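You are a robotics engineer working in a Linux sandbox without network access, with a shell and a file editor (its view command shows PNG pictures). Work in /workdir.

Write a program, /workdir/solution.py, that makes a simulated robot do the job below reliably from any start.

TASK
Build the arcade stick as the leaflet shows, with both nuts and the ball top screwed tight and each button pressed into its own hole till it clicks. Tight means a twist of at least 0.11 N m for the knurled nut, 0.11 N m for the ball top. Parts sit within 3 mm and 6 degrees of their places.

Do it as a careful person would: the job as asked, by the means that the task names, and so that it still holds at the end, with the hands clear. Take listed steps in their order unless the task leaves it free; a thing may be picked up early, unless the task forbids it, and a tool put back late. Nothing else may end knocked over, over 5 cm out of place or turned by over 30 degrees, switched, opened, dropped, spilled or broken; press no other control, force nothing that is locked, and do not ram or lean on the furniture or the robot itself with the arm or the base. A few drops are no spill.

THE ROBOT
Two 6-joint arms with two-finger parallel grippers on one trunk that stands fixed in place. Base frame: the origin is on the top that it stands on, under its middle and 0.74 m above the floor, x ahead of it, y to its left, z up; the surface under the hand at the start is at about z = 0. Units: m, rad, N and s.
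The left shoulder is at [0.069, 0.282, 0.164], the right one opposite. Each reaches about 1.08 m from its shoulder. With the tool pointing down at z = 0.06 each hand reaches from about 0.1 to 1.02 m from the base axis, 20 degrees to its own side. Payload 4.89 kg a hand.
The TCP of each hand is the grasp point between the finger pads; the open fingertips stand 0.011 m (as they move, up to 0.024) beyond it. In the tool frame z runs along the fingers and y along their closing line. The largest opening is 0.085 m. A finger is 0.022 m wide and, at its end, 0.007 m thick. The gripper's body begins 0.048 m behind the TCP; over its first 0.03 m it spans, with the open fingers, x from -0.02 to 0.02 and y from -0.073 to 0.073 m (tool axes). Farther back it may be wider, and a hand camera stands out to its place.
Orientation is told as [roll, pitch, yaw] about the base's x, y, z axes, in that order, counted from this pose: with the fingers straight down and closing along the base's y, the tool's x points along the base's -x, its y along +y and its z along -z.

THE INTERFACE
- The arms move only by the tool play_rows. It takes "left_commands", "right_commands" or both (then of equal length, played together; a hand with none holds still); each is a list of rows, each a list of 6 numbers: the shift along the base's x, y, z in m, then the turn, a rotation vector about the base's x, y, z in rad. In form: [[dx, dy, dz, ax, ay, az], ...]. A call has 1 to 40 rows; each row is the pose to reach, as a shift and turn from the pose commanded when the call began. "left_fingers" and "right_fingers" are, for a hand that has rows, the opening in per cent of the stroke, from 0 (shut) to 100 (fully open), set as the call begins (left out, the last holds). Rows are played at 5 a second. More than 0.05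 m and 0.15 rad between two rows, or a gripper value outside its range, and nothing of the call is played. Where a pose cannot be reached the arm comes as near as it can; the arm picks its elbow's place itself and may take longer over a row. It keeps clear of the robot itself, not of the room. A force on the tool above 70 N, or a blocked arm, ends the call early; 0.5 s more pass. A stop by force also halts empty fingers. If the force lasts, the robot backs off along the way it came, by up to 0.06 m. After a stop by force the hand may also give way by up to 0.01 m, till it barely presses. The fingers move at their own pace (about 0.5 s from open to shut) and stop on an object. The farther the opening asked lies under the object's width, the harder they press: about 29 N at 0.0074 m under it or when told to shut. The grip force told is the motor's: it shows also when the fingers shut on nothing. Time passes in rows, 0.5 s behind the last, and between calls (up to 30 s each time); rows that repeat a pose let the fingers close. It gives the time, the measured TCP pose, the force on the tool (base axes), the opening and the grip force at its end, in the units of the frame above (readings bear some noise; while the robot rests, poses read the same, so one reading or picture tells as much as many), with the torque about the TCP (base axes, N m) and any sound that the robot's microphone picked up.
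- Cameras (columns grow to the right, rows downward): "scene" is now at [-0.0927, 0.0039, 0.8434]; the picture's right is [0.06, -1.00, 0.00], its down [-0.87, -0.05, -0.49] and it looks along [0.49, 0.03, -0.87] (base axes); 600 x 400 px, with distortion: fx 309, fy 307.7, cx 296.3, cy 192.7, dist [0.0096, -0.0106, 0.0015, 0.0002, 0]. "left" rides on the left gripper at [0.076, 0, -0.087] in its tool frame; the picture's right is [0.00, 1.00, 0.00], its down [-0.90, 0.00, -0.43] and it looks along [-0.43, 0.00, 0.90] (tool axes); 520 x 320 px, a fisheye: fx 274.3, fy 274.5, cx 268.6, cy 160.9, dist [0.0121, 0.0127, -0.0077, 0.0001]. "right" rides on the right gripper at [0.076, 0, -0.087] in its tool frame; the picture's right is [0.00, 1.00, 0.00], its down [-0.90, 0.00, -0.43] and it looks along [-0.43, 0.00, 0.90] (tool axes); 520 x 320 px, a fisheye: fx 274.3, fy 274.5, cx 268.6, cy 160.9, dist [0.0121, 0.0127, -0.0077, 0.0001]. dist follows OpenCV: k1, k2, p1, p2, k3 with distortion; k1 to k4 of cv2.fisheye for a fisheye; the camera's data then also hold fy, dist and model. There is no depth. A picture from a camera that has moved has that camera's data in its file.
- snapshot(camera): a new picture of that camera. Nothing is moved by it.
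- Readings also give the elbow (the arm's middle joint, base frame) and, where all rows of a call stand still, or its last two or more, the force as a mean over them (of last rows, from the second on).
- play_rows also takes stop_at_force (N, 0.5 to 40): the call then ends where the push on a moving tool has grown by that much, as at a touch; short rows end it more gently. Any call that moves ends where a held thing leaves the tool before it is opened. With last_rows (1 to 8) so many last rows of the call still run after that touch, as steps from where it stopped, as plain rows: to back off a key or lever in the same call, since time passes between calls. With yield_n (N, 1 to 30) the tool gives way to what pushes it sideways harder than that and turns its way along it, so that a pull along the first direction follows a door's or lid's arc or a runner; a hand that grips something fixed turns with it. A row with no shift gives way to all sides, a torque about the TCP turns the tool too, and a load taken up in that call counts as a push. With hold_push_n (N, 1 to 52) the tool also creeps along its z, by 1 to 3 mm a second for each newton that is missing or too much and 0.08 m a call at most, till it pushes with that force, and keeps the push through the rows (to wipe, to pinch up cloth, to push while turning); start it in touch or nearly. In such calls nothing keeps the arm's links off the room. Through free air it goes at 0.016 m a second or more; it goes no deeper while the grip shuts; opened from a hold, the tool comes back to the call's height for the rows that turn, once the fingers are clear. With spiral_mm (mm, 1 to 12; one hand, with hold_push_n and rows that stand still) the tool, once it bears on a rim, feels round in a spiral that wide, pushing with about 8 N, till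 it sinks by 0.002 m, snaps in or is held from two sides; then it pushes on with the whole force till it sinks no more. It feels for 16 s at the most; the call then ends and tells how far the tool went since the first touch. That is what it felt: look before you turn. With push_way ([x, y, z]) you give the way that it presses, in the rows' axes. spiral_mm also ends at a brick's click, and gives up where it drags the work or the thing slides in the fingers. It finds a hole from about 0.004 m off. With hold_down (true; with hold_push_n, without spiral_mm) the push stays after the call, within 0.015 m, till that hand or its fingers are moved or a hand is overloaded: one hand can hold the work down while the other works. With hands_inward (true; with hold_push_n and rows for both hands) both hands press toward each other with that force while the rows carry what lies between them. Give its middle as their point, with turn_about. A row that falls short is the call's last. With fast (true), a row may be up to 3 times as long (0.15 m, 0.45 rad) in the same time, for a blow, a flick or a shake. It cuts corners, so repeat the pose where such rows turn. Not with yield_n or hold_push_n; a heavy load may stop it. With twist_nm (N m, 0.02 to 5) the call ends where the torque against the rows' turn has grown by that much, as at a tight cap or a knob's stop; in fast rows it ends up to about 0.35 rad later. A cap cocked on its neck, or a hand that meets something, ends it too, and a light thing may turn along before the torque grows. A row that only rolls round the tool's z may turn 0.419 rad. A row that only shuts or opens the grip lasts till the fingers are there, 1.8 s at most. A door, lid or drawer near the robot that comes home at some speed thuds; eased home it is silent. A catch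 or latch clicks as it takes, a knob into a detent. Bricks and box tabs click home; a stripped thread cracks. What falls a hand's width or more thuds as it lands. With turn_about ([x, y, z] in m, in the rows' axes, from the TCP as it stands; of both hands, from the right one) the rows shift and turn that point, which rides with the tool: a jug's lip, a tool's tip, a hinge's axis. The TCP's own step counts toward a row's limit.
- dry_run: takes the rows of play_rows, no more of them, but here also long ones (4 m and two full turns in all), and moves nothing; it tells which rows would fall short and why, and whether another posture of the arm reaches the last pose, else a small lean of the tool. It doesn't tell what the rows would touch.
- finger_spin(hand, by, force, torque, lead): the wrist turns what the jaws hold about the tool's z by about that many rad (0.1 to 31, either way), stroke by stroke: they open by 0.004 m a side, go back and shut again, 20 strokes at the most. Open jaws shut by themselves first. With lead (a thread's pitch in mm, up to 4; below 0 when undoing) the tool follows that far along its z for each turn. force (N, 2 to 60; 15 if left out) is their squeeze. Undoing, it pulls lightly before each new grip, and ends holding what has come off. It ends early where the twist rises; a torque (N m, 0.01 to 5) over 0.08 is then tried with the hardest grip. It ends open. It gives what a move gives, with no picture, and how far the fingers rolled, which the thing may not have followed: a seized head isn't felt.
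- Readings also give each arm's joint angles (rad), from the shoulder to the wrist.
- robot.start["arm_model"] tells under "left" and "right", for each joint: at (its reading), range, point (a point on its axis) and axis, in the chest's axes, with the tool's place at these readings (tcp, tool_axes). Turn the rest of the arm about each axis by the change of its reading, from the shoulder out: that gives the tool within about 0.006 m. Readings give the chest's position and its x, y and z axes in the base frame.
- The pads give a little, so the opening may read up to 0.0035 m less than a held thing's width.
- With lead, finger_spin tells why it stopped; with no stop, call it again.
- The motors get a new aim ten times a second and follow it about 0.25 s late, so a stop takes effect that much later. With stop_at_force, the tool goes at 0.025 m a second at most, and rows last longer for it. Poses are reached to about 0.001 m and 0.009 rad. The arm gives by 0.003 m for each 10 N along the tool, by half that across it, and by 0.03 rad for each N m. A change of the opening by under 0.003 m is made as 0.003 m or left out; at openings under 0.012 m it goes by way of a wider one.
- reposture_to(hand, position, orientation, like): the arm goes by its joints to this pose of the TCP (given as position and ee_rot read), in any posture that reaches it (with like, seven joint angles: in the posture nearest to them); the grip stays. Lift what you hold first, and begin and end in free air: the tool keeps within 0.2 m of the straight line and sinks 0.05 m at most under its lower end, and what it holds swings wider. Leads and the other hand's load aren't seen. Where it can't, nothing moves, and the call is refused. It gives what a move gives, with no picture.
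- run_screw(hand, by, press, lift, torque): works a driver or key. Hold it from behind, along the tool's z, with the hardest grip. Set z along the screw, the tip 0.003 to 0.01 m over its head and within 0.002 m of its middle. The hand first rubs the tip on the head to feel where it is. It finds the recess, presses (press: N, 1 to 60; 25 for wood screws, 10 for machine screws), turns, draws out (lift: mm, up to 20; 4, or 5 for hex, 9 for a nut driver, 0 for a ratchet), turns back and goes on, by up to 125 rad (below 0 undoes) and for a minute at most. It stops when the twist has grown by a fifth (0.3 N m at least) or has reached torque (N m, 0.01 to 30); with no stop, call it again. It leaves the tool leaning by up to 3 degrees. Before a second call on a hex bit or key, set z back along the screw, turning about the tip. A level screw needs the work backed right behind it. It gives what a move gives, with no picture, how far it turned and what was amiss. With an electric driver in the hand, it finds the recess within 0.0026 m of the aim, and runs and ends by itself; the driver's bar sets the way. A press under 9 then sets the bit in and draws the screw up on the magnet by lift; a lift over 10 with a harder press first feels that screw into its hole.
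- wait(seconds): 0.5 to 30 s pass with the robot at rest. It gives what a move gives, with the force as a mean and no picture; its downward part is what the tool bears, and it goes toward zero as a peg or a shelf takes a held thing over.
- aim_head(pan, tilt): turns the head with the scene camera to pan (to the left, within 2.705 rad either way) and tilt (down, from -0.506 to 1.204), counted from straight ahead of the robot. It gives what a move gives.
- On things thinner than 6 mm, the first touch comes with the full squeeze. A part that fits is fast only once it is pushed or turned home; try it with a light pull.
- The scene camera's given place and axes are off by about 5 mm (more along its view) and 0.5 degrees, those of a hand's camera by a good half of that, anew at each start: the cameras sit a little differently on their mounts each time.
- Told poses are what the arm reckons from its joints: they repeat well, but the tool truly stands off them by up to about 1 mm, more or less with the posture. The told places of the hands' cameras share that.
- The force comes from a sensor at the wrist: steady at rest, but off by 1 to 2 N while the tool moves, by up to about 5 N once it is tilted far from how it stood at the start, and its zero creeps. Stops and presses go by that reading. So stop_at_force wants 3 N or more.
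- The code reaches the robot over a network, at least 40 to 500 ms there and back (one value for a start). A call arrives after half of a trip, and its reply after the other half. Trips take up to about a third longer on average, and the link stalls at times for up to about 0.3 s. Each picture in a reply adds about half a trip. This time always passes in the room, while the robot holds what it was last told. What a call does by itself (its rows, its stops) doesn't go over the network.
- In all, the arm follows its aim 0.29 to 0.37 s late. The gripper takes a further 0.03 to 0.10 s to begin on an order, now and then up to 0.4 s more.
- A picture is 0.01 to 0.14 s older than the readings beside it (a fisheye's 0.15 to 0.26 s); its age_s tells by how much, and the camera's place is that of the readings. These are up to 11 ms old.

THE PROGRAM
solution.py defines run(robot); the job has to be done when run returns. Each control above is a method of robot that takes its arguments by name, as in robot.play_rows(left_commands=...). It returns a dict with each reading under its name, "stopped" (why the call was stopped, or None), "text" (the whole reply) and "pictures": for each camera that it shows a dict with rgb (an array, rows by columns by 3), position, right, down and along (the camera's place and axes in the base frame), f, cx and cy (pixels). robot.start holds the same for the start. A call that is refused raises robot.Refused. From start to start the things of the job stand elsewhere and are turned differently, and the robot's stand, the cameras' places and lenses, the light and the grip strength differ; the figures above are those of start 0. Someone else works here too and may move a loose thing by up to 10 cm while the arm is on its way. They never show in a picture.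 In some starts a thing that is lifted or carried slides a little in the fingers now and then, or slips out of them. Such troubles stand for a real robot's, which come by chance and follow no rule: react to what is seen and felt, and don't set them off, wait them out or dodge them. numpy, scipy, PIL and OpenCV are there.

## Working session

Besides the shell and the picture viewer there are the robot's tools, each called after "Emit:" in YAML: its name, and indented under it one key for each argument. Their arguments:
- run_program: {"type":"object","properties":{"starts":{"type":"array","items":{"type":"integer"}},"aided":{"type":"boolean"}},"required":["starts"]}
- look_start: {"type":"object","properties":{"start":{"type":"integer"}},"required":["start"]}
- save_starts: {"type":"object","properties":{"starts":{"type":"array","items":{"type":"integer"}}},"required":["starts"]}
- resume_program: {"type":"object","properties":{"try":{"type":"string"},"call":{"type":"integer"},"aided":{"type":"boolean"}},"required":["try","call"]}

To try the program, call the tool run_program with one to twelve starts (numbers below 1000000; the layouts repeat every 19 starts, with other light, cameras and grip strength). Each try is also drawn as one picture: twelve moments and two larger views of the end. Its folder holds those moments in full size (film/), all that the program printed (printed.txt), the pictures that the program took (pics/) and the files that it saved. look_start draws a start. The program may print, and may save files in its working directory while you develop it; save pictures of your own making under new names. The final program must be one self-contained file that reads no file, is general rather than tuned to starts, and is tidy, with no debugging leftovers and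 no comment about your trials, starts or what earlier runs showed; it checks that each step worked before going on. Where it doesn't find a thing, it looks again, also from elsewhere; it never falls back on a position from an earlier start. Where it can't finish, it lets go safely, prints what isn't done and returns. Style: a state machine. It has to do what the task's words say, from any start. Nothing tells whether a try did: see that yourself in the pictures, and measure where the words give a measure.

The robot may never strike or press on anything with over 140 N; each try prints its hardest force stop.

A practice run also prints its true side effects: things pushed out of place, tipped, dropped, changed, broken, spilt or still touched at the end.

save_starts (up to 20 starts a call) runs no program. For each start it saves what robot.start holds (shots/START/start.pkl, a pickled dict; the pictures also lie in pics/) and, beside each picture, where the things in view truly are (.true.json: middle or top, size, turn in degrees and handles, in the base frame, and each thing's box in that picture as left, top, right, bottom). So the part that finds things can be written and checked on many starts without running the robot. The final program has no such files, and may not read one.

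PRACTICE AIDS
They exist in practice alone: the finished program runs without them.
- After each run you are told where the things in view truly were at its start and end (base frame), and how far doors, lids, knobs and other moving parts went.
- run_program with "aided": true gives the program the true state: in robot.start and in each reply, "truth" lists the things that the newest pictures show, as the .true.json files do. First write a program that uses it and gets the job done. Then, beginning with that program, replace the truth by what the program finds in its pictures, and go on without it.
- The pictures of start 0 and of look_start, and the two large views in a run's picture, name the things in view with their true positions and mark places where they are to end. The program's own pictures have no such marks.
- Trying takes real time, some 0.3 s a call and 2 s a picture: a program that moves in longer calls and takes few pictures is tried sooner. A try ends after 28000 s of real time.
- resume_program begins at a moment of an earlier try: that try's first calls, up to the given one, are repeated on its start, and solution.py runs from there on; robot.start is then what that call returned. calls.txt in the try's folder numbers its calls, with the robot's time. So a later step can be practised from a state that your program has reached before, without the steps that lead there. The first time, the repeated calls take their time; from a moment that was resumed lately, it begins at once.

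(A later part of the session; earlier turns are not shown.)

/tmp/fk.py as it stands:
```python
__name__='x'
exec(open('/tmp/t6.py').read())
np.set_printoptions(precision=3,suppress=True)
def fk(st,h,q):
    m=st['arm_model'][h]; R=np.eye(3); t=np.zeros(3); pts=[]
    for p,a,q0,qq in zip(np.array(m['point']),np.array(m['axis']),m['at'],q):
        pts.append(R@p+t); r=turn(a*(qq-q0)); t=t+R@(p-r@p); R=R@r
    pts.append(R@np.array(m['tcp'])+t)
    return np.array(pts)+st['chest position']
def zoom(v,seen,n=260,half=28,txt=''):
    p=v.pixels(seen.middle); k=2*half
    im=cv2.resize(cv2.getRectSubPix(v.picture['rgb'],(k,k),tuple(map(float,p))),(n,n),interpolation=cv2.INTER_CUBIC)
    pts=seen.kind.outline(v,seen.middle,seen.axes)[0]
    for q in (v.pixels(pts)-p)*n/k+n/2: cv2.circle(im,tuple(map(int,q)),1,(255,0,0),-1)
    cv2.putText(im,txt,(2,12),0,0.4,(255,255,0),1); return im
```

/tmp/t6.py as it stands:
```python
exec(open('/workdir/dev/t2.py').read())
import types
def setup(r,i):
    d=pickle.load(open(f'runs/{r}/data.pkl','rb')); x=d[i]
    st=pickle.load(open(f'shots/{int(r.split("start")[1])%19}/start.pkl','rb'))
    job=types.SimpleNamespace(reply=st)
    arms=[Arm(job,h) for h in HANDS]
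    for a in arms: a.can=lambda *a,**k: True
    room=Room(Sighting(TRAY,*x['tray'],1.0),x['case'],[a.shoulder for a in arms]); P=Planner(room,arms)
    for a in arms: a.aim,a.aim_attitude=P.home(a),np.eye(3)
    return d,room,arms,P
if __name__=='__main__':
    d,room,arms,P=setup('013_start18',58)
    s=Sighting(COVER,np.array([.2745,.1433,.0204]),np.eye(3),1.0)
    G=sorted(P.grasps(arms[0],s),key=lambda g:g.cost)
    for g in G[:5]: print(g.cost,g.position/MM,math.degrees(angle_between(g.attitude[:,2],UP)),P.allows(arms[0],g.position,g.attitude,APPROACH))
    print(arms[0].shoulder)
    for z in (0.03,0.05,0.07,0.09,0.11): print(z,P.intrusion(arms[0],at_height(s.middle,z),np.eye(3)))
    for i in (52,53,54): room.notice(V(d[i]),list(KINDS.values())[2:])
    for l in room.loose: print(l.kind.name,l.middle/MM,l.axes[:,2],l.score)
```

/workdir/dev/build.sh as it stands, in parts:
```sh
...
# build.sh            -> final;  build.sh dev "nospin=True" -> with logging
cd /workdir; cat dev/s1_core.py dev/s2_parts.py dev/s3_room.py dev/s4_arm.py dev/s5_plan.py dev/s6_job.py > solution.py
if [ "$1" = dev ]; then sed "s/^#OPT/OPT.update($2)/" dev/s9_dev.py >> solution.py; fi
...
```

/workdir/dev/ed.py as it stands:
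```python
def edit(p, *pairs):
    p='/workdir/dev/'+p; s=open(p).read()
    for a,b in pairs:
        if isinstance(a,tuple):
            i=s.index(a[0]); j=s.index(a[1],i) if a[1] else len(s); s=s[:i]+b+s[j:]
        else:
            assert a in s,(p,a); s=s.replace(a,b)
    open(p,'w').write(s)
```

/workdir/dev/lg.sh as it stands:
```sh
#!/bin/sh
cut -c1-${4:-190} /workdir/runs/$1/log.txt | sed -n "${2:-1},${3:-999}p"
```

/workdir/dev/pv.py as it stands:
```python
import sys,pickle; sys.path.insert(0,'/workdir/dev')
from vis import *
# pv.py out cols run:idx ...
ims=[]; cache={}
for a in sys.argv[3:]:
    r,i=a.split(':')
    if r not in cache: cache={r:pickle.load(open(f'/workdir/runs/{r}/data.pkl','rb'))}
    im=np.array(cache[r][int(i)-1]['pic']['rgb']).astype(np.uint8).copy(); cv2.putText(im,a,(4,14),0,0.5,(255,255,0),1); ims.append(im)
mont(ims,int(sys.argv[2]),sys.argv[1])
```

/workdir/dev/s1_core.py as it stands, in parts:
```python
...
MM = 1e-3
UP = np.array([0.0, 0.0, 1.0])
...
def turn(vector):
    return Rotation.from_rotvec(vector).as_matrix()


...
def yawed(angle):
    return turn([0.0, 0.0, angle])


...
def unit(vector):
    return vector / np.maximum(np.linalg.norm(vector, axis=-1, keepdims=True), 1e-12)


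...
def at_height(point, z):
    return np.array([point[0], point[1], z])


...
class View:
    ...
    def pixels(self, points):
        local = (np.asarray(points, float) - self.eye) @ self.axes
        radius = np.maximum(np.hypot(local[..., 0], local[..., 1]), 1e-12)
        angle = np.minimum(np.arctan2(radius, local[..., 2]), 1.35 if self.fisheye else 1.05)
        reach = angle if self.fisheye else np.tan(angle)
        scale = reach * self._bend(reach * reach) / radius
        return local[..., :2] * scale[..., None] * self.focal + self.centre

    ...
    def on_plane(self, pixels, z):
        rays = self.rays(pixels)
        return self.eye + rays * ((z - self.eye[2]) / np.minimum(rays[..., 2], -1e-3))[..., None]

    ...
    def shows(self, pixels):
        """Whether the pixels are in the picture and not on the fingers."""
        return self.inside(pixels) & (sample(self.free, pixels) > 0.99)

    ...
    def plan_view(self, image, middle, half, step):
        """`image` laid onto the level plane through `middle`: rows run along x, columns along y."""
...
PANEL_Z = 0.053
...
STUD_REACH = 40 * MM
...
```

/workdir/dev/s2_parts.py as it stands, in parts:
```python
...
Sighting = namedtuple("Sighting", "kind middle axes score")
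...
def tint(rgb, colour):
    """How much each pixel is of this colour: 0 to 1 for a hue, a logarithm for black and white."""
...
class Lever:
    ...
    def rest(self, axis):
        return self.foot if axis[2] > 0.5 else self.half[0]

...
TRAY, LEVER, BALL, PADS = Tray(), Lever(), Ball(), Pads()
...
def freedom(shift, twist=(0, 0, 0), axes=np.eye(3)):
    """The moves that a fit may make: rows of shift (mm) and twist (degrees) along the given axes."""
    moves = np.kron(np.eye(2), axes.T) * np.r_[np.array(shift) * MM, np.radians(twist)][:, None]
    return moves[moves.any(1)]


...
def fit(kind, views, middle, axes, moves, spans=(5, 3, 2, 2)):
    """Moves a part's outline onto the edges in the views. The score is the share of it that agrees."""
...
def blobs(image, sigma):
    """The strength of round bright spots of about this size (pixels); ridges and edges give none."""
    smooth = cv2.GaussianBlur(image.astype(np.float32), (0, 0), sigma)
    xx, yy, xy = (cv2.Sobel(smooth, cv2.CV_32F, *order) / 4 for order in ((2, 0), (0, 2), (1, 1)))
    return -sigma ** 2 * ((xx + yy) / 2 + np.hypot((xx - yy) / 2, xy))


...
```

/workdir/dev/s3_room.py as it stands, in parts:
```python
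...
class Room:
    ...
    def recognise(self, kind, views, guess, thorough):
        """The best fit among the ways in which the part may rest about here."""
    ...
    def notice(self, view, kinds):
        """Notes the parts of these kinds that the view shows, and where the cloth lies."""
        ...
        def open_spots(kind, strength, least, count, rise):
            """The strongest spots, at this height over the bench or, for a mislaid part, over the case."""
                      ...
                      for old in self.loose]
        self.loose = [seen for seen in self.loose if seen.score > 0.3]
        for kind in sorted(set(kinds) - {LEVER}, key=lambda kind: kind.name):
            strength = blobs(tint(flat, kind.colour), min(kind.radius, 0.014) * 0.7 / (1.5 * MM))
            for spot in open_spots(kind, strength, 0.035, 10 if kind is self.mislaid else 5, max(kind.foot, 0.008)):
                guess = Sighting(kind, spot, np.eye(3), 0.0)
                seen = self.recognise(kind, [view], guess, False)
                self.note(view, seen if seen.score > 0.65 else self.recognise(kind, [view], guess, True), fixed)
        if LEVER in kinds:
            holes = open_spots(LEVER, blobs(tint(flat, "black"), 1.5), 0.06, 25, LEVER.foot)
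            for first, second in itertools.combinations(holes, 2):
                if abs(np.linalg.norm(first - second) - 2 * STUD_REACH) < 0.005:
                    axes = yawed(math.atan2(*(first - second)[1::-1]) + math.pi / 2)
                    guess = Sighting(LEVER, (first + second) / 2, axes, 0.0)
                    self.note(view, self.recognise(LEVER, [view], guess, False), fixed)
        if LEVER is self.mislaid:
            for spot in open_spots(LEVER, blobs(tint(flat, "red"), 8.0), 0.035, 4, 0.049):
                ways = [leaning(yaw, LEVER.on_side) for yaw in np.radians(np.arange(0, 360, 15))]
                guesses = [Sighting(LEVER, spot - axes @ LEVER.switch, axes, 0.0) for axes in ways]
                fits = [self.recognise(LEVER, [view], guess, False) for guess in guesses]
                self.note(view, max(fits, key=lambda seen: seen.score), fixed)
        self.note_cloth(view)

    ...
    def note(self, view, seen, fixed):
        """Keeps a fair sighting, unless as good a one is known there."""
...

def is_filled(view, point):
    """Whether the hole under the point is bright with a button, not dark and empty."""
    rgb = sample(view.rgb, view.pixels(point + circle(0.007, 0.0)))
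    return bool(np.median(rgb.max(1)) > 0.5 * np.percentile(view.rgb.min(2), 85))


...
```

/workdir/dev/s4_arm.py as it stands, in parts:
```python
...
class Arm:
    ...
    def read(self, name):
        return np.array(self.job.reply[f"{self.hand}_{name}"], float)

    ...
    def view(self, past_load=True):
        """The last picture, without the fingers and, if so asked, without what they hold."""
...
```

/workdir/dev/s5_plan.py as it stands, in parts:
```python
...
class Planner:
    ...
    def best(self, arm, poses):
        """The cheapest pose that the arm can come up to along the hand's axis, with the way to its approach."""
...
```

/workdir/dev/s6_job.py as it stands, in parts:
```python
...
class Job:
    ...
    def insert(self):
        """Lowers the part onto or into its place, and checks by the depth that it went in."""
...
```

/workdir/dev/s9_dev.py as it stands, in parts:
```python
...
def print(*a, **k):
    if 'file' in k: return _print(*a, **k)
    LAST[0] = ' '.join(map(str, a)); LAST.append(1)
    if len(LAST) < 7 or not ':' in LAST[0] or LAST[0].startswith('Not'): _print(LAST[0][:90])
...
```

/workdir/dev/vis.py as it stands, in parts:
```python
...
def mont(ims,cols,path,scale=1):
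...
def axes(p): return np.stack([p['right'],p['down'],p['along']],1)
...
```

Emit:
run_program:
  starts: [0,3,2,4,7,9,13,16]

```text
start 0: the program ran to its end; ended at 198 s after 133 calls; force stops 0; side effects: none; picture: runs/040_start0/film.png
truly, at the start (base frame, m): arcade stick case middle [0.363, 0.0, 0.034], turned -91.0 degrees; lever unit middle [0.43, 0.214, 0.041], turned 72.0 degrees; shaft cover middle [0.285, 0.328, 0.02], turned -167.0 degrees; dust washer middle [0.376, 0.3, 0.018], turned -91.0 degrees; knurled nut middle [0.25, 0.185, 0.012], turned -116.0 degrees; knurled nut middle [0.25, 0.257, 0.012], turned -145.0 degrees; ball top middle [0.435, 0.313, 0.021], turned -19.0 degrees; small start button middle [0.489, 0.035, 0.019], turned -68.0 degrees; green arcade button middle [0.464, -0.312, 0.019], turned 59.0 degrees; yellow arcade button middle [0.36, -0.185, 0.019], turned -91.0 degrees; red arcade button middle [0.249, -0.235, 0.019], turned 115.0 degrees; white arcade button middle [0.241, -0.301, 0.019], turned 163.0 degrees; blue arcade button middle [0.285, -0.184, 0.019], turned -91.0 degrees; orange arcade button middle [0.39, -0.31, 0.019], turned 143.0 degrees; arcade stick leaflet middle [0.625, 0.0, 0.133], turned -90.0 degrees; microfibre cloth middle [0.453, 0.472, 0.019], its own corners [[0.443, 0.539, 0.001], [0.343, 0.473, 0.01], [0.379, 0.451, 0.049], [0.596, 0.472, 0.001]], 28% lying open
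truly, at the end (base frame, m): arcade stick case middle [0.363, 0.0, 0.034], turned -91.0 degrees; lever unit middle [0.356, 0.062, 0.059], turned 89.0 degrees; shaft cover middle [0.285, 0.328, 0.02], turned -167.0 degrees; dust washer middle [0.376, 0.3, 0.018], turned -91.0 degrees; knurled nut middle [0.25, 0.185, 0.012], turned -116.0 degrees; knurled nut middle [0.25, 0.257, 0.012], turned -145.0 degrees; ball top middle [0.435, 0.313, 0.021], turned -19.0 degrees; small start button middle [0.489, 0.035, 0.019], turned -68.0 degrees; green arcade button middle [0.464, -0.312, 0.019], turned 59.0 degrees; yellow arcade button middle [0.36, -0.185, 0.019], turned -91.0 degrees; red arcade button middle [0.249, -0.235, 0.019], turned 115.0 degrees; white arcade button middle [0.241, -0.301, 0.019], turned 163.0 degrees; blue arcade button middle [0.285, -0.184, 0.019], turned -91.0 degrees; orange arcade button middle [0.39, -0.31, 0.019], turned 143.0 degrees; microfibre cloth middle [0.453, 0.472, 0.019], its own corners [[0.443, 0.539, 0.001], [0.343, 0.473, 0.01], [0.379, 0.451, 0.049], [0.596, 0.472, 0.001]], 28% lying open; grey job tray middle [0.363, 0.0, 0.011], turned -91.0 degrees
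rdrop: TEST DROP at [355.   62.5 132.5]
missing: the lever unit is not in its place
The arcade stick is built.

start 3: the program ran to its end; ended at 217 s after 131 calls; force stops 0; side effects: none; picture: runs/040_start3/film.png
truly, at the start (base frame, m): arcade stick case middle [0.359, 0.02, 0.034], turned -180.0 degrees; lever unit middle [0.42, 0.15, 0.041], turned -90.0 degrees; shaft cover middle [0.234, 0.275, 0.02], turned 35.0 degrees; dust washer middle [0.381, 0.248, 0.018], turned -87.0 degrees; knurled nut middle [0.3, 0.135, 0.012], turned -90.0 degrees; knurled nut middle [0.283, 0.298, 0.012], turned 132.0 degrees; ball top middle [0.315, 0.241, 0.022], turned -99.0 degrees; small start button middle [0.351, -0.16, 0.019], turned 0.0 degrees; green arcade button middle [0.486, -0.34, 0.019], turned -25.0 degrees; yellow arcade button middle [0.431, -0.103, 0.019], turned -87.0 degrees; red arcade button middle [0.165, -0.299, 0.014], turned 75.0 degrees; white arcade button middle [0.206, -0.451, 0.014], turned -164.0 degrees; blue arcade button middle [0.295, -0.235, 0.019], turned -90.0 degrees; orange arcade button middle [0.407, -0.323, 0.019], turned 148.0 degrees; arcade stick leaflet middle [0.625, -0.05, 0.133], turned -90.0 degrees; microfibre cloth middle [0.453, 0.422, 0.019], its own corners [[0.443, 0.489, 0.001], [0.343, 0.423, 0.01], [0.379, 0.401, 0.049], [0.596, 0.422, 0.001]], 28% lying open
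truly, at the end (base frame, m): arcade stick case middle [0.359, 0.02, 0.034], turned -180.0 degrees; lever unit middle [0.42, 0.028, 0.059], turned -180.0 degrees; shaft cover middle [0.234, 0.275, 0.02], turned 35.0 degrees; dust washer middle [0.381, 0.248, 0.018], turned -87.0 degrees; knurled nut middle [0.3, 0.135, 0.012], turned -90.0 degrees; knurled nut middle [0.283, 0.298, 0.012], turned 132.0 degrees; ball top middle [0.315, 0.241, 0.022], turned -99.0 degrees; small start button middle [0.351, -0.16, 0.019], turned 0.0 degrees; green arcade button middle [0.486, -0.34, 0.019], turned -25.0 degrees; yellow arcade button middle [0.431, -0.103, 0.019], turned -87.0 degrees; red arcade button middle [0.165, -0.299, 0.014], turned 75.0 degrees; white arcade button middle [0.206, -0.451, 0.014], turned -164.0 degrees; blue arcade button middle [0.295, -0.235, 0.019], turned -90.0 degrees; orange arcade button middle [0.407, -0.323, 0.019], turned 148.0 degrees; microfibre cloth middle [0.453, 0.422, 0.019], its own corners [[0.443, 0.489, 0.001], [0.343, 0.423, 0.01], [0.379, 0.401, 0.049], [0.596, 0.422, 0.001]], 28% lying open; grey job tray middle [0.37, -0.05, 0.011], turned -90.0 degrees
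rdrop: TEST DROP at [420.2 129.3 150. ]
The arcade stick is built.

start 2: the program ran to its end; ended at 248 s after 136 calls; force stops 0; side effects: none; picture: runs/040_start2/film.png
truly, at the start (base frame, m): arcade stick case middle [0.32, 0.0, 0.034], turned -90.0 degrees; lever unit middle [0.367, 0.175, 0.041], turned 92.0 degrees; shaft cover middle [0.187, 0.243, 0.02], turned 69.0 degrees; dust washer middle [0.33, 0.3, 0.018], turned -90.0 degrees; knurled nut middle [0.218, 0.192, 0.012], turned 23.0 degrees; knurled nut middle [0.27, 0.262, 0.012], turned -99.0 degrees; ball top middle [0.445, 0.298, 0.021], turned 146.0 degrees; small start button middle [0.387, -0.19, 0.019], turned -100.0 degrees; green arcade button middle [0.372, -0.303, 0.019], turned -35.0 degrees; yellow arcade button middle [0.32, -0.185, 0.019], turned -90.0 degrees; red arcade button middle [0.189, -0.256, 0.019], turned -124.0 degrees; white arcade button middle [0.245, -0.389, 0.014], turned 8.0 degrees; blue arcade button middle [0.224, -0.188, 0.019], turned 57.0 degrees; orange arcade button middle [0.444, -0.325, 0.019], turned 63.0 degrees; arcade stick leaflet middle [0.575, 0.0, 0.133], turned -90.0 degrees; microfibre cloth middle [0.403, 0.472, 0.019], its own corners [[0.393, 0.539, 0.001], [0.293, 0.473, 0.01], [0.329, 0.451, 0.049], [0.546, 0.472, 0.001]], 28% lying open
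truly, at the end (base frame, m): arcade stick case middle [0.32, 0.0, 0.034], turned -90.0 degrees; lever unit middle [0.312, 0.061, 0.059], turned 90.0 degrees; shaft cover middle [0.187, 0.243, 0.02], turned 69.0 degrees; dust washer middle [0.33, 0.3, 0.018], turned -90.0 degrees; knurled nut middle [0.218, 0.192, 0.012], turned 23.0 degrees; knurled nut middle [0.27, 0.262, 0.012], turned -99.0 degrees; ball top middle [0.445, 0.298, 0.021], turned 146.0 degrees; small start button middle [0.387, -0.19, 0.019], turned -100.0 degrees; green arcade button middle [0.372, -0.303, 0.019], turned -35.0 degrees; yellow arcade button middle [0.32, -0.185, 0.019], turned -90.0 degrees; red arcade button middle [0.189, -0.256, 0.019], turned -124.0 degrees; white arcade button middle [0.245, -0.389, 0.014], turned 8.0 degrees; blue arcade button middle [0.224, -0.188, 0.019], turned 57.0 degrees; orange arcade button middle [0.444, -0.325, 0.019], turned 63.0 degrees; microfibre cloth middle [0.403, 0.472, 0.019], its own corners [[0.393, 0.539, 0.001], [0.293, 0.473, 0.01], [0.329, 0.451, 0.049], [0.546, 0.472, 0.001]], 28% lying open; grey job tray middle [0.32, 0.0, 0.011], turned -90.0 degrees
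rdrop: TEST DROP at [312.1  61.4 132.4]
missing: the lever unit is not in its place
The arcade stick is built.

start 4: the program ran to its end; ended at 890 s after 555 calls; force stops 0; side effects: none; picture: runs/040_start4/film.png
truly, at the start (base frame, m): arcade stick case middle [0.362, -0.098, 0.034], turned -177.0 degrees; lever unit middle [0.42, 0.1, 0.041], turned -90.0 degrees; shaft cover middle [0.255, 0.194, 0.02], turned 167.0 degrees; dust washer middle [0.38, 0.2, 0.018], turned -90.0 degrees; knurled nut middle [0.279, 0.086, 0.012], turned -55.0 degrees; knurled nut middle [0.233, 0.126, 0.012], turned 57.0 degrees; ball top middle [0.367, 0.337, 0.017], turned 5.0 degrees; small start button middle [0.473, -0.271, 0.019], turned 141.0 degrees; green arcade button middle [0.474, -0.333, 0.019], turned -16.0 degrees; yellow arcade button middle [0.419, -0.269, 0.019], turned 9.0 degrees; red arcade button middle [0.253, -0.347, 0.019], turned 24.0 degrees; white arcade button middle [0.315, -0.531, 0.014], turned -54.0 degrees; blue arcade button middle [0.269, -0.287, 0.019], turned 23.0 degrees; orange arcade button middle [0.473, -0.401, 0.019], turned -154.0 degrees; arcade stick leaflet middle [0.625, -0.1, 0.133], turned -90.0 degrees; microfibre cloth middle [0.453, 0.372, 0.019], its own corners [[0.443, 0.439, 0.001], [0.343, 0.375, 0.011], [0.379, 0.353, 0.048], [0.596, 0.372, 0.001]], 28% lying open
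truly, at the end (base frame, m): arcade stick case middle [0.362, -0.098, 0.034], turned -177.0 degrees; lever unit middle [0.407, 0.031, 0.048], turned -177.0 degrees; shaft cover middle [0.255, 0.194, 0.02], turned 167.0 degrees; dust washer middle [0.38, 0.2, 0.018], turned -90.0 degrees; knurled nut middle [0.279, 0.086, 0.012], turned -55.0 degrees; knurled nut middle [0.233, 0.126, 0.012], turned 57.0 degrees; ball top middle [0.367, 0.337, 0.017], turned 5.0 degrees; small start button middle [0.473, -0.271, 0.019], turned 141.0 degrees; green arcade button middle [0.474, -0.333, 0.019], turned -16.0 degrees; yellow arcade button middle [0.419, -0.269, 0.019], turned 9.0 degrees; red arcade button middle [0.253, -0.347, 0.019], turned 24.0 degrees; white arcade button middle [0.315, -0.531, 0.014], turned -54.0 degrees; blue arcade button middle [0.269, -0.287, 0.019], turned 23.0 degrees; orange arcade button middle [0.473, -0.401, 0.019], turned -154.0 degrees; microfibre cloth middle [0.453, 0.372, 0.019], its own corners [[0.443, 0.439, 0.001], [0.343, 0.375, 0.011], [0.379, 0.353, 0.048], [0.596, 0.372, 0.001]], 28% lying open; grey job tray middle [0.37, -0.1, 0.011], turned -90.0 degrees
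rdrop: TEST DROP at [423.2 -54.8 150. ]
missing: the lever unit is not in its place
search: the lever unit is nowhere to be seen
search: the lever unit is nowhere to be seen
pick: the fingers closed to 0.0 mm on the lever unit
Not done: lever unit

start 7: the program ran to its end; ended at 205 s after 117 calls; force stops 0; side effects: none; picture: runs/040_start7/film.png
truly, at the start (base frame, m): arcade stick case middle [0.37, 0.0, 0.034], turned -90.0 degrees; lever unit middle [0.469, 0.218, 0.041], turned 176.0 degrees; shaft cover middle [0.262, 0.296, 0.02], turned 123.0 degrees; dust washer middle [0.38, 0.3, 0.018], turned -90.0 degrees; knurled nut middle [0.164, 0.196, 0.007], turned -105.0 degrees; knurled nut middle [0.309, 0.224, 0.012], turned -76.0 degrees; ball top middle [0.478, 0.341, 0.021], turned 23.0 degrees; small start button middle [0.485, -0.19, 0.019], turned -114.0 degrees; green arcade button middle [0.343, -0.34, 0.019], turned -84.0 degrees; yellow arcade button middle [0.498, -0.099, 0.019], turned 0.0 degrees; red arcade button middle [0.269, -0.247, 0.019], turned -169.0 degrees; white arcade button middle [0.204, -0.385, 0.014], turned 67.0 degrees; blue arcade button middle [0.295, -0.185, 0.019], turned -90.0 degrees; orange arcade button middle [0.415, -0.282, 0.019], turned -39.0 degrees; arcade stick leaflet middle [0.625, 0.0, 0.133], turned -90.0 degrees; grey job tray middle [0.37, 0.0, 0.011], turned -90.0 degrees
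truly, at the end (base frame, m): arcade stick case middle [0.37, 0.0, 0.034], turned -90.0 degrees; lever unit middle [0.362, 0.062, 0.059], turned 90.0 degrees; shaft cover middle [0.262, 0.296, 0.02], turned 123.0 degrees; dust washer middle [0.38, 0.3, 0.018], turned -90.0 degrees; knurled nut middle [0.164, 0.196, 0.007], turned -105.0 degrees; knurled nut middle [0.309, 0.224, 0.012], turned -76.0 degrees; ball top middle [0.478, 0.341, 0.021], turned 23.0 degrees; small start button middle [0.485, -0.19, 0.019], turned -114.0 degrees; green arcade button middle [0.343, -0.34, 0.019], turned -84.0 degrees; yellow arcade button middle [0.498, -0.099, 0.019], turned 0.0 degrees; red arcade button middle [0.269, -0.247, 0.019], turned -169.0 degrees; white arcade button middle [0.204, -0.385, 0.014], turned 67.0 degrees; blue arcade button middle [0.295, -0.185, 0.019], turned -90.0 degrees; orange arcade button middle [0.415, -0.282, 0.019], turned -38.0 degrees; microfibre cloth middle [0.453, 0.472, 0.019], its own corners [[0.443, 0.539, 0.001], [0.343, 0.473, 0.01], [0.379, 0.451, 0.049], [0.596, 0.472, 0.001]], 28% lying open; grey job tray middle [0.37, 0.0, 0.011], turned -90.0 degrees
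rdrop: TEST DROP at [442.1 179.2 119.2]
The arcade stick is built.

start 9: the program ran to its end; ended at 611 s after 400 calls; force stops 0; side effects: none; picture: runs/040_start9/film.png
truly, at the start (base frame, m): arcade stick case middle [0.37, -0.1, 0.034], turned -90.0 degrees; lever unit middle [0.455, 0.121, 0.041], turned 5.0 degrees; shaft cover middle [0.292, 0.292, 0.015], turned 112.0 degrees; dust washer middle [0.38, 0.2, 0.018], turned -90.0 degrees; knurled nut middle [0.249, 0.086, 0.012], turned 39.0 degrees; knurled nut middle [0.165, 0.15, 0.007], turned -110.0 degrees; ball top middle [0.464, 0.24, 0.021], turned 105.0 degrees; small start button middle [0.488, -0.113, 0.019], turned -100.0 degrees; green arcade button middle [0.346, -0.422, 0.019], turned 85.0 degrees; yellow arcade button middle [0.37, -0.285, 0.019], turned -90.0 degrees; red arcade button middle [0.241, -0.324, 0.019], turned 87.0 degrees; white arcade button middle [0.24, -0.386, 0.019], turned 10.0 degrees; blue arcade button middle [0.295, -0.285, 0.019], turned -90.0 degrees; orange arcade button middle [0.456, -0.397, 0.019], turned -109.0 degrees; arcade stick leaflet middle [0.625, -0.1, 0.133], turned -90.0 degrees; grey job tray middle [0.37, -0.1, 0.011], turned -90.0 degrees
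truly, at the end (base frame, m): arcade stick case middle [0.37, -0.1, 0.034], turned -90.0 degrees; lever unit middle [0.374, 0.019, 0.089], turned 63.0 degrees; shaft cover middle [0.292, 0.292, 0.015], turned 112.0 degrees; dust washer middle [0.38, 0.2, 0.018], turned -90.0 degrees; knurled nut middle [0.249, 0.086, 0.012], turned 39.0 degrees; knurled nut middle [0.165, 0.15, 0.007], turned -110.0 degrees; ball top middle [0.464, 0.24, 0.021], turned 105.0 degrees; small start button middle [0.488, -0.113, 0.019], turned -100.0 degrees; green arcade button middle [0.346, -0.422, 0.019], turned 85.0 degrees; yellow arcade button middle [0.37, -0.285, 0.019], turned -90.0 degrees; red arcade button middle [0.241, -0.324, 0.019], turned 87.0 degrees; white arcade button middle [0.24, -0.386, 0.019], turned 10.0 degrees; blue arcade button middle [0.295, -0.285, 0.019], turned -90.0 degrees; orange arcade button middle [0.456, -0.397, 0.019], turned -109.0 degrees; microfibre cloth middle [0.453, 0.372, 0.019], its own corners [[0.443, 0.439, 0.001], [0.343, 0.373, 0.01], [0.379, 0.351, 0.049], [0.596, 0.372, 0.001]], 28% lying open; grey job tray middle [0.37, -0.1, 0.011], turned -90.0 degrees
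rdrop: TEST DROP at [401.1  28.5 125.2]
missing: the lever unit is not in its place
search: the lever unit is nowhere to be seen
search: the lever unit is nowhere to be seen
search: the lever unit is nowhere to be seen
Not done: lever unit

start 13: the program ran to its end; ended at 180 s after 115 calls; force stops 0; side effects: none; picture: runs/040_start13/film.png
truly, at the start (base frame, m): arcade stick case middle [0.375, -0.022, 0.034], turned 8.0 degrees; lever unit middle [0.42, 0.15, 0.041], turned -90.0 degrees; shaft cover middle [0.208, 0.318, 0.015], turned 50.0 degrees; dust washer middle [0.38, 0.25, 0.018], turned -90.0 degrees; knurled nut middle [0.144, 0.155, 0.007], turned -52.0 degrees; knurled nut middle [0.311, 0.248, 0.012], turned 76.0 degrees; ball top middle [0.487, 0.336, 0.017], turned -3.0 degrees; small start button middle [0.448, -0.265, 0.019], turned -90.0 degrees; green arcade button middle [0.348, -0.331, 0.019], turned -143.0 degrees; yellow arcade button middle [0.348, -0.235, 0.019], turned -120.0 degrees; red arcade button middle [0.251, -0.298, 0.019], turned -136.0 degrees; white arcade button middle [0.188, -0.374, 0.014], turned 98.0 degrees; blue arcade button middle [0.24, -0.237, 0.019], turned 89.0 degrees; orange arcade button middle [0.422, -0.362, 0.019], turned -65.0 degrees; arcade stick leaflet middle [0.625, -0.05, 0.133], turned -90.0 degrees; microfibre cloth middle [0.453, 0.422, 0.019], its own corners [[0.443, 0.489, 0.001], [0.343, 0.423, 0.01], [0.379, 0.402, 0.049], [0.596, 0.422, 0.001]], 28% lying open
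truly, at the end (base frame, m): arcade stick case middle [0.375, -0.022, 0.034], turned 8.0 degrees; lever unit middle [0.315, -0.039, 0.059], turned -171.0 degrees; shaft cover middle [0.208, 0.318, 0.015], turned 50.0 degrees; dust washer middle [0.38, 0.25, 0.018], turned -90.0 degrees; knurled nut middle [0.144, 0.155, 0.007], turned -52.0 degrees; knurled nut middle [0.311, 0.248, 0.012], turned 76.0 degrees; ball top middle [0.487, 0.336, 0.017], turned -3.0 degrees; small start button middle [0.448, -0.265, 0.019], turned -90.0 degrees; green arcade button middle [0.348, -0.331, 0.019], turned -143.0 degrees; yellow arcade button middle [0.348, -0.235, 0.019], turned -120.0 degrees; red arcade button middle [0.251, -0.298, 0.019], turned -136.0 degrees; white arcade button middle [0.188, -0.374, 0.014], turned 98.0 degrees; blue arcade button middle [0.24, -0.237, 0.019], turned 89.0 degrees; orange arcade button middle [0.422, -0.362, 0.019], turned -65.0 degrees; microfibre cloth middle [0.453, 0.422, 0.019], its own corners [[0.443, 0.489, 0.001], [0.343, 0.423, 0.01], [0.379, 0.402, 0.049], [0.596, 0.422, 0.001]], 28% lying open; grey job tray middle [0.37, -0.05, 0.011], turned -90.0 degrees
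rdrop: TEST DROP at [400.9 114.4 126.4]
The arcade stick is built.

start 16: the program ran to its end; ended at 201 s after 131 calls; force stops 0; side effects: none; picture: runs/040_start16/film.png
truly, at the start (base frame, m): arcade stick case middle [0.391, -0.032, 0.034], turned -97.0 degrees; lever unit middle [0.343, 0.17, 0.041], turned -81.0 degrees; shaft cover middle [0.265, 0.198, 0.02], turned 166.0 degrees; dust washer middle [0.379, 0.249, 0.018], turned -91.0 degrees; knurled nut middle [0.248, 0.145, 0.012], turned 179.0 degrees; knurled nut middle [0.284, 0.345, 0.007], turned 73.0 degrees; ball top middle [0.448, 0.232, 0.021], turned -136.0 degrees; small start button middle [0.474, -0.267, 0.019], turned -180.0 degrees; green arcade button middle [0.464, -0.365, 0.019], turned -153.0 degrees; yellow arcade button middle [0.385, -0.227, 0.019], turned 71.0 degrees; red arcade button middle [0.269, -0.329, 0.019], turned -104.0 degrees; white arcade button middle [0.287, -0.389, 0.019], turned 173.0 degrees; blue arcade button middle [0.277, -0.242, 0.019], turned 157.0 degrees; orange arcade button middle [0.353, -0.369, 0.019], turned -116.0 degrees; arcade stick leaflet middle [0.625, -0.05, 0.133], turned -90.0 degrees; microfibre cloth middle [0.453, 0.422, 0.019], its own corners [[0.443, 0.489, 0.001], [0.343, 0.423, 0.01], [0.379, 0.401, 0.049], [0.596, 0.422, 0.001]], 28% lying open
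truly, at the end (base frame, m): arcade stick case middle [0.391, -0.032, 0.034], turned -97.0 degrees; lever unit middle [0.39, 0.031, 0.059], turned -97.0 degrees; shaft cover middle [0.265, 0.198, 0.02], turned 166.0 degrees; dust washer middle [0.379, 0.249, 0.018], turned -91.0 degrees; knurled nut middle [0.248, 0.145, 0.012], turned 179.0 degrees; ball top middle [0.448, 0.232, 0.021], turned -136.0 degrees; small start button middle [0.474, -0.267, 0.019], turned -180.0 degrees; green arcade button middle [0.464, -0.365, 0.019], turned -153.0 degrees; yellow arcade button middle [0.385, -0.227, 0.019], turned 71.0 degrees; red arcade button middle [0.269, -0.329, 0.019], turned -104.0 degrees; white arcade button middle [0.287, -0.389, 0.019], turned 173.0 degrees; blue arcade button middle [0.277, -0.242, 0.019], turned 157.0 degrees; orange arcade button middle [0.353, -0.369, 0.019], turned -116.0 degrees; microfibre cloth middle [0.453, 0.422, 0.019], its own corners [[0.443, 0.489, 0.001], [0.343, 0.423, 0.01], [0.379, 0.401, 0.049], [0.596, 0.422, 0.001]], 28% lying open; grey job tray middle [0.366, -0.051, 0.011], turned -91.0 degrees; arcade stick leaflet middle [0.625, -0.05, 0.133], turned -90.0 degrees
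rdrop: TEST DROP at [354.4 135.9 126.8]
missing: the lever unit is not in its place
The arcade stick is built.
```

```bash
cd /workdir; for r in 0 3 2 4 9 16; do echo == $r; dev/lg.sh 040_start$r 7 60 150 | grep -v '^    '| head -14; done; python3 dev/pv.py /tmp/a.png 2 040_start4:22 040_start4:24 040_start4:26 040_start9:22 040_start9:23 040_start9:26
```

```text
== 0
83 t123 p21 c0 carry TROUBLE  TEST DROP at [355.   62.5 132.5]
98 t148 p25 c1 verify missing
98 t148 p25 c0 missing TROUBLE  the lever unit is not in its place
112 t164 p29 c2 find lever unit [365.8  84.8  85. ] ax [  0   0 100] s0.77
118 t177 p29 c0 pick w 8.7 tilt 0 held [ -0.2  -0.  -27.1]
121 t179 p30 c0 carry w 8.7 dx -0.1 lever unit [ -0.3  -0.  -27.1] ax [  0   0 100] s0.61
126 t189 p30 c0 insert z 82.5
131 t194 p31 c0 verify judge lever unit [354.9  62.3  55.5] ax [  0   0 100] s0.73 off [0.4 0.  0. ] turned 0
133 t198 p31 c0 finish 
== 3
83 t133 p21 c0 carry TROUBLE  TEST DROP at [420.2 129.3 150. ]
96 t148 p25 c2 find lever unit [430.6 134.1  37.2] ax [  0   0 100] s0.80
102 t161 p25 c0 pick w 8.8 tilt 0 held [ -0.1   0.  -27.7]
105 t165 p26 c0 carry w 8.8 dx -0.3 lever unit [ -0.3  -0.  -27.7] ax [  0   0 100] s0.56
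112 t182 p26 c0 insert z 82.7
129 t212 p30 c1 verify next_step
131 t217 p30 c0 finish 
== 2
81 t146 p21 c0 carry TROUBLE  TEST DROP at [312.1  61.4 132.4]
96 t176 p25 c1 verify missing
96 t176 p25 c0 missing TROUBLE  the lever unit is not in its place
113 t202 p30 c2 find lever unit [321.9  81.4  85. ] ax [  0   0 100] s0.66
119 t216 p30 c0 pick w 8.8 tilt 0 held [  0.2  -0.  -27.4]
122 t219 p31 c0 carry w 8.8 dx -0.4 lever unit [ -0.2  -0.  -27.4] ax [  0   0 100] s0.54
129 t236 p31 c0 insert z 82.6
134 t243 p32 c0 verify judge lever unit [311.6  59.7  55.5] ax [  0   0 100] s0.61 off [-0.2 -0.8  0. ] turned 0
136 t248 p32 c0 finish 
== 4
81 t145 p21 c0 carry TROUBLE  TEST DROP at [423.2 -54.8 150. ]
96 t174 p25 c0 verify missing
96 t174 p25 c0 missing TROUBLE  the lever unit is not in its place
195 t325 p57 c0 search TROUBLE  the lever unit is nowhere to be seen
308 p92 refuted lever unit [446.8 -45.6  59. ] ax [  0 -99  10] s0.38
318 p95 refuted lever unit [386.9  -1.2  63. ] ax [  0   0 100] s0.40
318 t513 p95 c0 search TROUBLE  the lever unit is nowhere to be seen
427 t682 p129 c3 find lever unit [407.  -52.3  57.7] ax [-21 -98  -6] s0.32
431 t693 p129 c0 pick TROUBLE  the fingers closed to 0.0 mm on the lever unit
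553 p167 refuted lever unit [447.6 -45.5  59. ] ax [  1 -99  10] s0.37
553 t884 p167 c0 search TROUBLE  the lever unit is nowhere to be seen
555 t890 p167 c0 finish 
== 9
81 t138 p21 c0 carry TROUBLE  TEST DROP at [401.1  28.5 125.2]
96 t166 p25 c1 verify missing
96 t166 p25 c0 missing TROUBLE  the lever unit is not in its place
196 t313 p57 c0 search TROUBLE  the lever unit is nowhere to be seen
297 t458 p89 c0 search TROUBLE  the lever unit is nowhere to be seen
398 t605 p121 c0 search TROUBLE  the lever unit is nowhere to be seen
400 t610 p121 c0 finish 
== 16
81 t123 p21 c0 carry TROUBLE  TEST DROP at [354.4 135.9 126.8]
96 t148 p25 c1 verify missing
96 t148 p25 c0 missing TROUBLE  the lever unit is not in its place
110 t166 p29 c2 find lever unit [343.  170.7  37.2] ax [  0   0 100] s0.86
116 t178 p29 c0 pick w 8.7 tilt 0 held [  1.2  -0.  -28.4]
119 t181 p30 c0 carry w 8.7 dx -0.5 lever unit [  0.7  -0.  -28.4] ax [  0   0 100] s0.59
124 t191 p30 c0 insert z 83.9
129 t197 p31 c0 verify judge lever unit [390.   31.9  55.5] ax [  0   0 100] s0.58 off [-0.5  0.6  0. ] turned 0
131 t201 p31 c0 finish 
```

View /tmp/a.png

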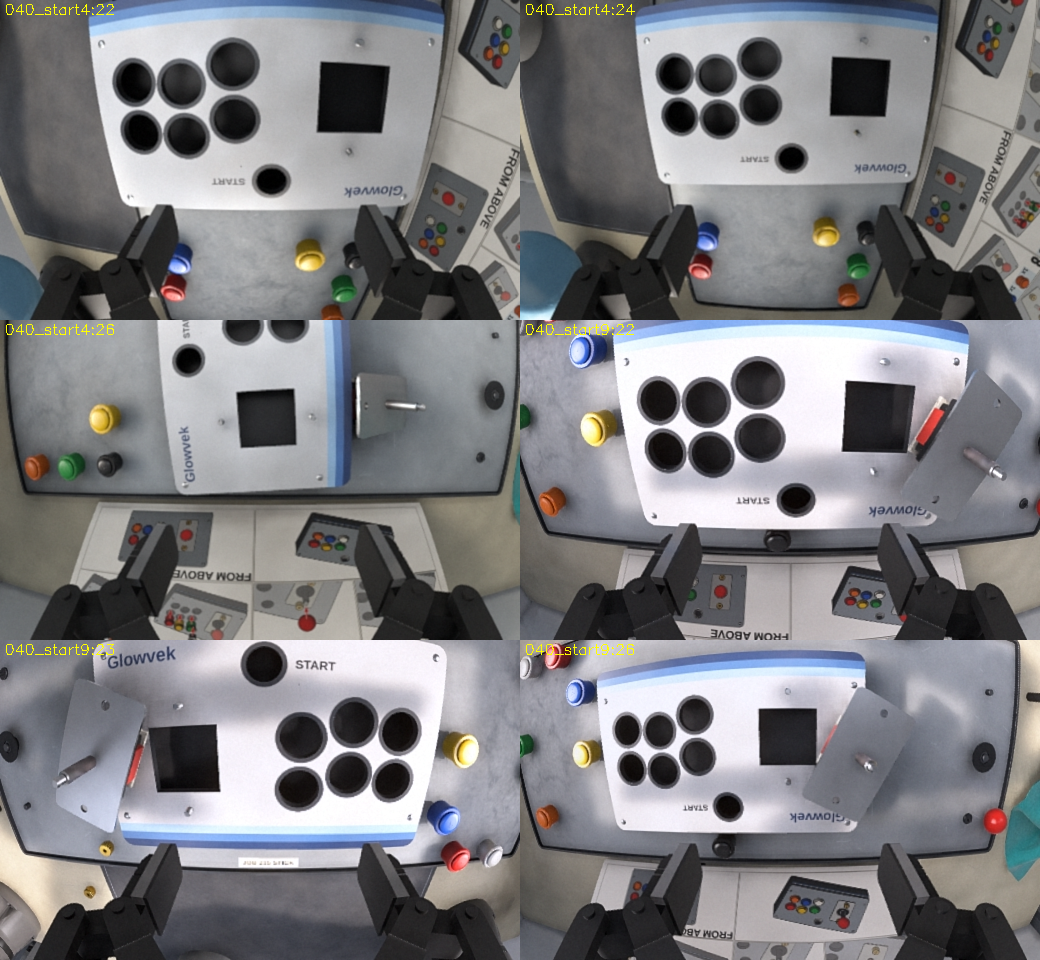

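```bash
cd /workdir; cat > /tmp/e.py <<'E'
import sys; sys.path.insert(0,'dev')
from ed import edit
edit('s3_room.py',
 (('        if LEVER in kinds:\n','        if LEVER is self.mislaid:\n'),
'''        if LEVER in kinds:
            spots = open_spots(LEVER, blobs(tint(flat, "black"), 1.5), 0.06, 25, LEVER.foot)
            for guess in lever_guesses(view, spots, LEVER is self.mislaid):
                self.note(view, self.recognise(LEVER, [view], guess, False), fixed)
'''),
 ('''def is_filled(view, point):''','''def lever_guesses(view, spots, mislaid):
    """The poses in which two of the dark spots would be the holes of the lever's plate: standing on the bench
    or, if mislaid, on the case, or resting on one end of the plate."""
    levels = [(TRAY.floor + LEVER.foot,) * 2] + [(PANEL_Z + LEVER.foot,) * 2, (0.013, 0.076), (0.076, 0.013)] * mislaid
    for heights in levels:
        holes = [[view.on_plane(view.pixels(spot), z) for z in heights] for spot in spots]
        for (first, _), (_, second) in itertools.combinations(holes, 2):
            if abs(np.linalg.norm(first - second) - 2 * STUD_REACH) < 0.005:
                along = unit(second - first)
                across = unit(np.cross(along, UP))
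                yield Sighting(LEVER, (first + second) / 2, np.stack([across, along, np.cross(across, along)], 1), 0.0)


def is_filled(view, point):'''))
edit('s2_parts.py',('return self.foot if axis[2] > 0.5 else self.half[0]','return self.foot if axis[2] > 0.8 else 0.0395 if axis[2] > 0.5 else self.half[0]'))
E
python3 /tmp/e.py; awk 'length>120' dev/s[1-6]*.py
cat > /tmp/l3.py <<'E'
exec(open('/tmp/fk.py').read())
import time
for run,rng in (('040_start4',range(25,57)),('040_start9',range(21,57))):
    d,room,arms,P=setup(run,21); room.mislaid=LEVER; best=[]
    for i in rng:
        room.loose=[]; t=time.time(); room.notice(V(d[i]),[LEVER])
        if room.loose: print(i,'%.1fs'%(time.time()-t),[((s.middle/MM).round(1).tolist(),s.axes[:,2].round(2).tolist(),round(float(s.score),2)) for s in room.loose]); best+=[(s.score,i,s) for s in room.loose]
    print(run)
    if best:
        best.sort(key=lambda b:-b[0]); mont([zoom(V(d[i]),s,330,70,'%d %.2f'%(i,sc)) for sc,i,s in best[:3]],3,'/tmp/%s.png'%run)
E
python3 /tmp/l3.py
```

```text
31 0.2s [([235.6, 461.5, 39.5], [-0.02, 0.76, 0.65], 0.45)]
32 0.8s [([285.2, -57.9, 85.0], [0.0, 0.0, 1.0], 0.4)]
46 1.3s [([303.7, -92.8, 85.0], [0.0, 0.0, 1.0], 0.37)]
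49 0.1s [([482.7, -243.0, 37.2], [0.0, 0.0, 1.0], 0.43)]
53 0.2s [([397.9, -160.2, 63.0], [0.0, 0.0, 1.0], 0.41), ([396.2, -141.3, 37.2], [0.0, 0.0, 1.0], 0.4)]
55 0.8s [([306.1, -122.3, 70.5], [-0.79, -0.09, 0.61], 0.38)]
040_start4
21 1.4s [([462.8, -107.4, 44.7], [0.8, 0.0, 0.6], 0.41)]
22 1.2s [([373.4, 20.8, 85.0], [0.0, 0.0, 1.0], 0.55)]
23 1.3s [([462.7, -107.1, 44.7], [0.84, -0.01, 0.55], 0.41)]
29 0.4s [([403.6, 458.2, 39.5], [-0.01, 0.75, 0.66], 0.52)]
30 0.4s [([247.7, 462.1, 39.5], [-0.0, 0.8, 0.6], 0.71)]
32 0.4s [([352.7, -160.4, 70.5], [0.32, -0.67, 0.66], 0.38)]
39 1.0s [([374.3, 19.6, 85.0], [-0.0, 0.0, 1.0], 0.64)]
41 1.1s [([375.1, 19.4, 85.0], [0.0, 0.0, 1.0], 0.7)]
42 1.4s [([343.8, -28.2, 59.0], [-0.46, -0.88, 0.1], 0.45)]
46 1.4s [([367.4, -34.1, 92.5], [0.26, 0.72, 0.64], 0.45)]
55 1.0s [([351.8, -45.0, 70.5], [-0.78, 0.0, 0.62], 0.41)]
040_start9
```

```bash
cd /workdir; cat > /tmp/l4.py <<'E'
exec(open('/tmp/fk.py').read())
d,room,arms,P=setup('040_start4',21); room.mislaid=LEVER
t=math.radians(51); axes=yawed(math.radians(3))@turn([-t,0,0]); mid=np.array([.407,.031,.048])-0.00475*axes[:,2]
ims=[]
for i in range(25,57):
    v=V(d[i]); p=v.pixels(mid)
    if not v.shows(p[None])[0] or np.linalg.norm(v.eye-mid)>.45: continue
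    s=fit(LEVER,[v],mid,axes,freedom((3,3,3),(5,5,5)),(7,4,2,2))
    middle = v.eye + np.clip(v.on_plane(v.centre, 0.0) - v.eye, -0.2, 0.2)
    flat, _, pixels = v.plan_view(v.rgb, at_height(middle, 0.02), (0.3, 0.3), 1.5 * MM)
    b=blobs(tint(flat,'black'),1.5)
    st=[]
    for r in (-.04,.04):
        q=v.pixels(s.middle+s.axes@[0,r,0]); m=np.linalg.norm(pixels-q,axis=-1)<3; st.append(round(float(b[m].max()),3) if m.any() else None)
    print(i,s.middle/MM,s.axes[:,2],round(s.score,2),st); ims.append(zoom(v,s,260,60,'%d'%i))
mont(ims[:12],4,'/tmp/a.png')
E
python3 /tmp/l4.py
```

```text
25 [407.085  25.343  44.919] [-0.038  0.689  0.724] 0.49 [0.018, -0.004]
26 [406.616  27.397  46.886] [-0.033  0.608  0.793] 0.71 [0.079, 0.107]
27 [407.137  27.997  45.506] [-0.076  0.806  0.587] 0.23 [0.026, 0.046]
28 [406.886  25.329  45.003] [-0.014  0.744  0.668] 0.62 [0.342, 0.003]
29 [407.171  30.609  44.59 ] [-0.016  0.719  0.695] 0.72 [-0.015, 0.393]
30 [406.588  29.553  43.755] [-0.057  0.747  0.662] 0.67 [None, 0.31]
32 [406.313  28.86   45.373] [-0.052  0.639  0.767] 0.83 [0.154, 0.176]
34 [407.344  24.347  45.228] [-0.034  0.702  0.711] 0.46 [0.046, 0.007]
39 [406.563  30.626  45.783] [-0.05   0.659  0.75 ] 0.75 [0.017, 0.33]
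41 [407.697  24.596  46.755] [-0.058  0.7    0.712] 0.58 [0.121, -0.003]
42 [407.383  24.592  42.177] [-0.041  0.692  0.721] 0.75 [0.015, 0.029]
48 [406.986  23.745  43.788] [-0.037  0.703  0.711] 0.46 [0.052, 0.011]
55 [406.965  33.087  48.95 ] [-0.084  0.725  0.683] 0.24 [-0.004, 0.086]
```

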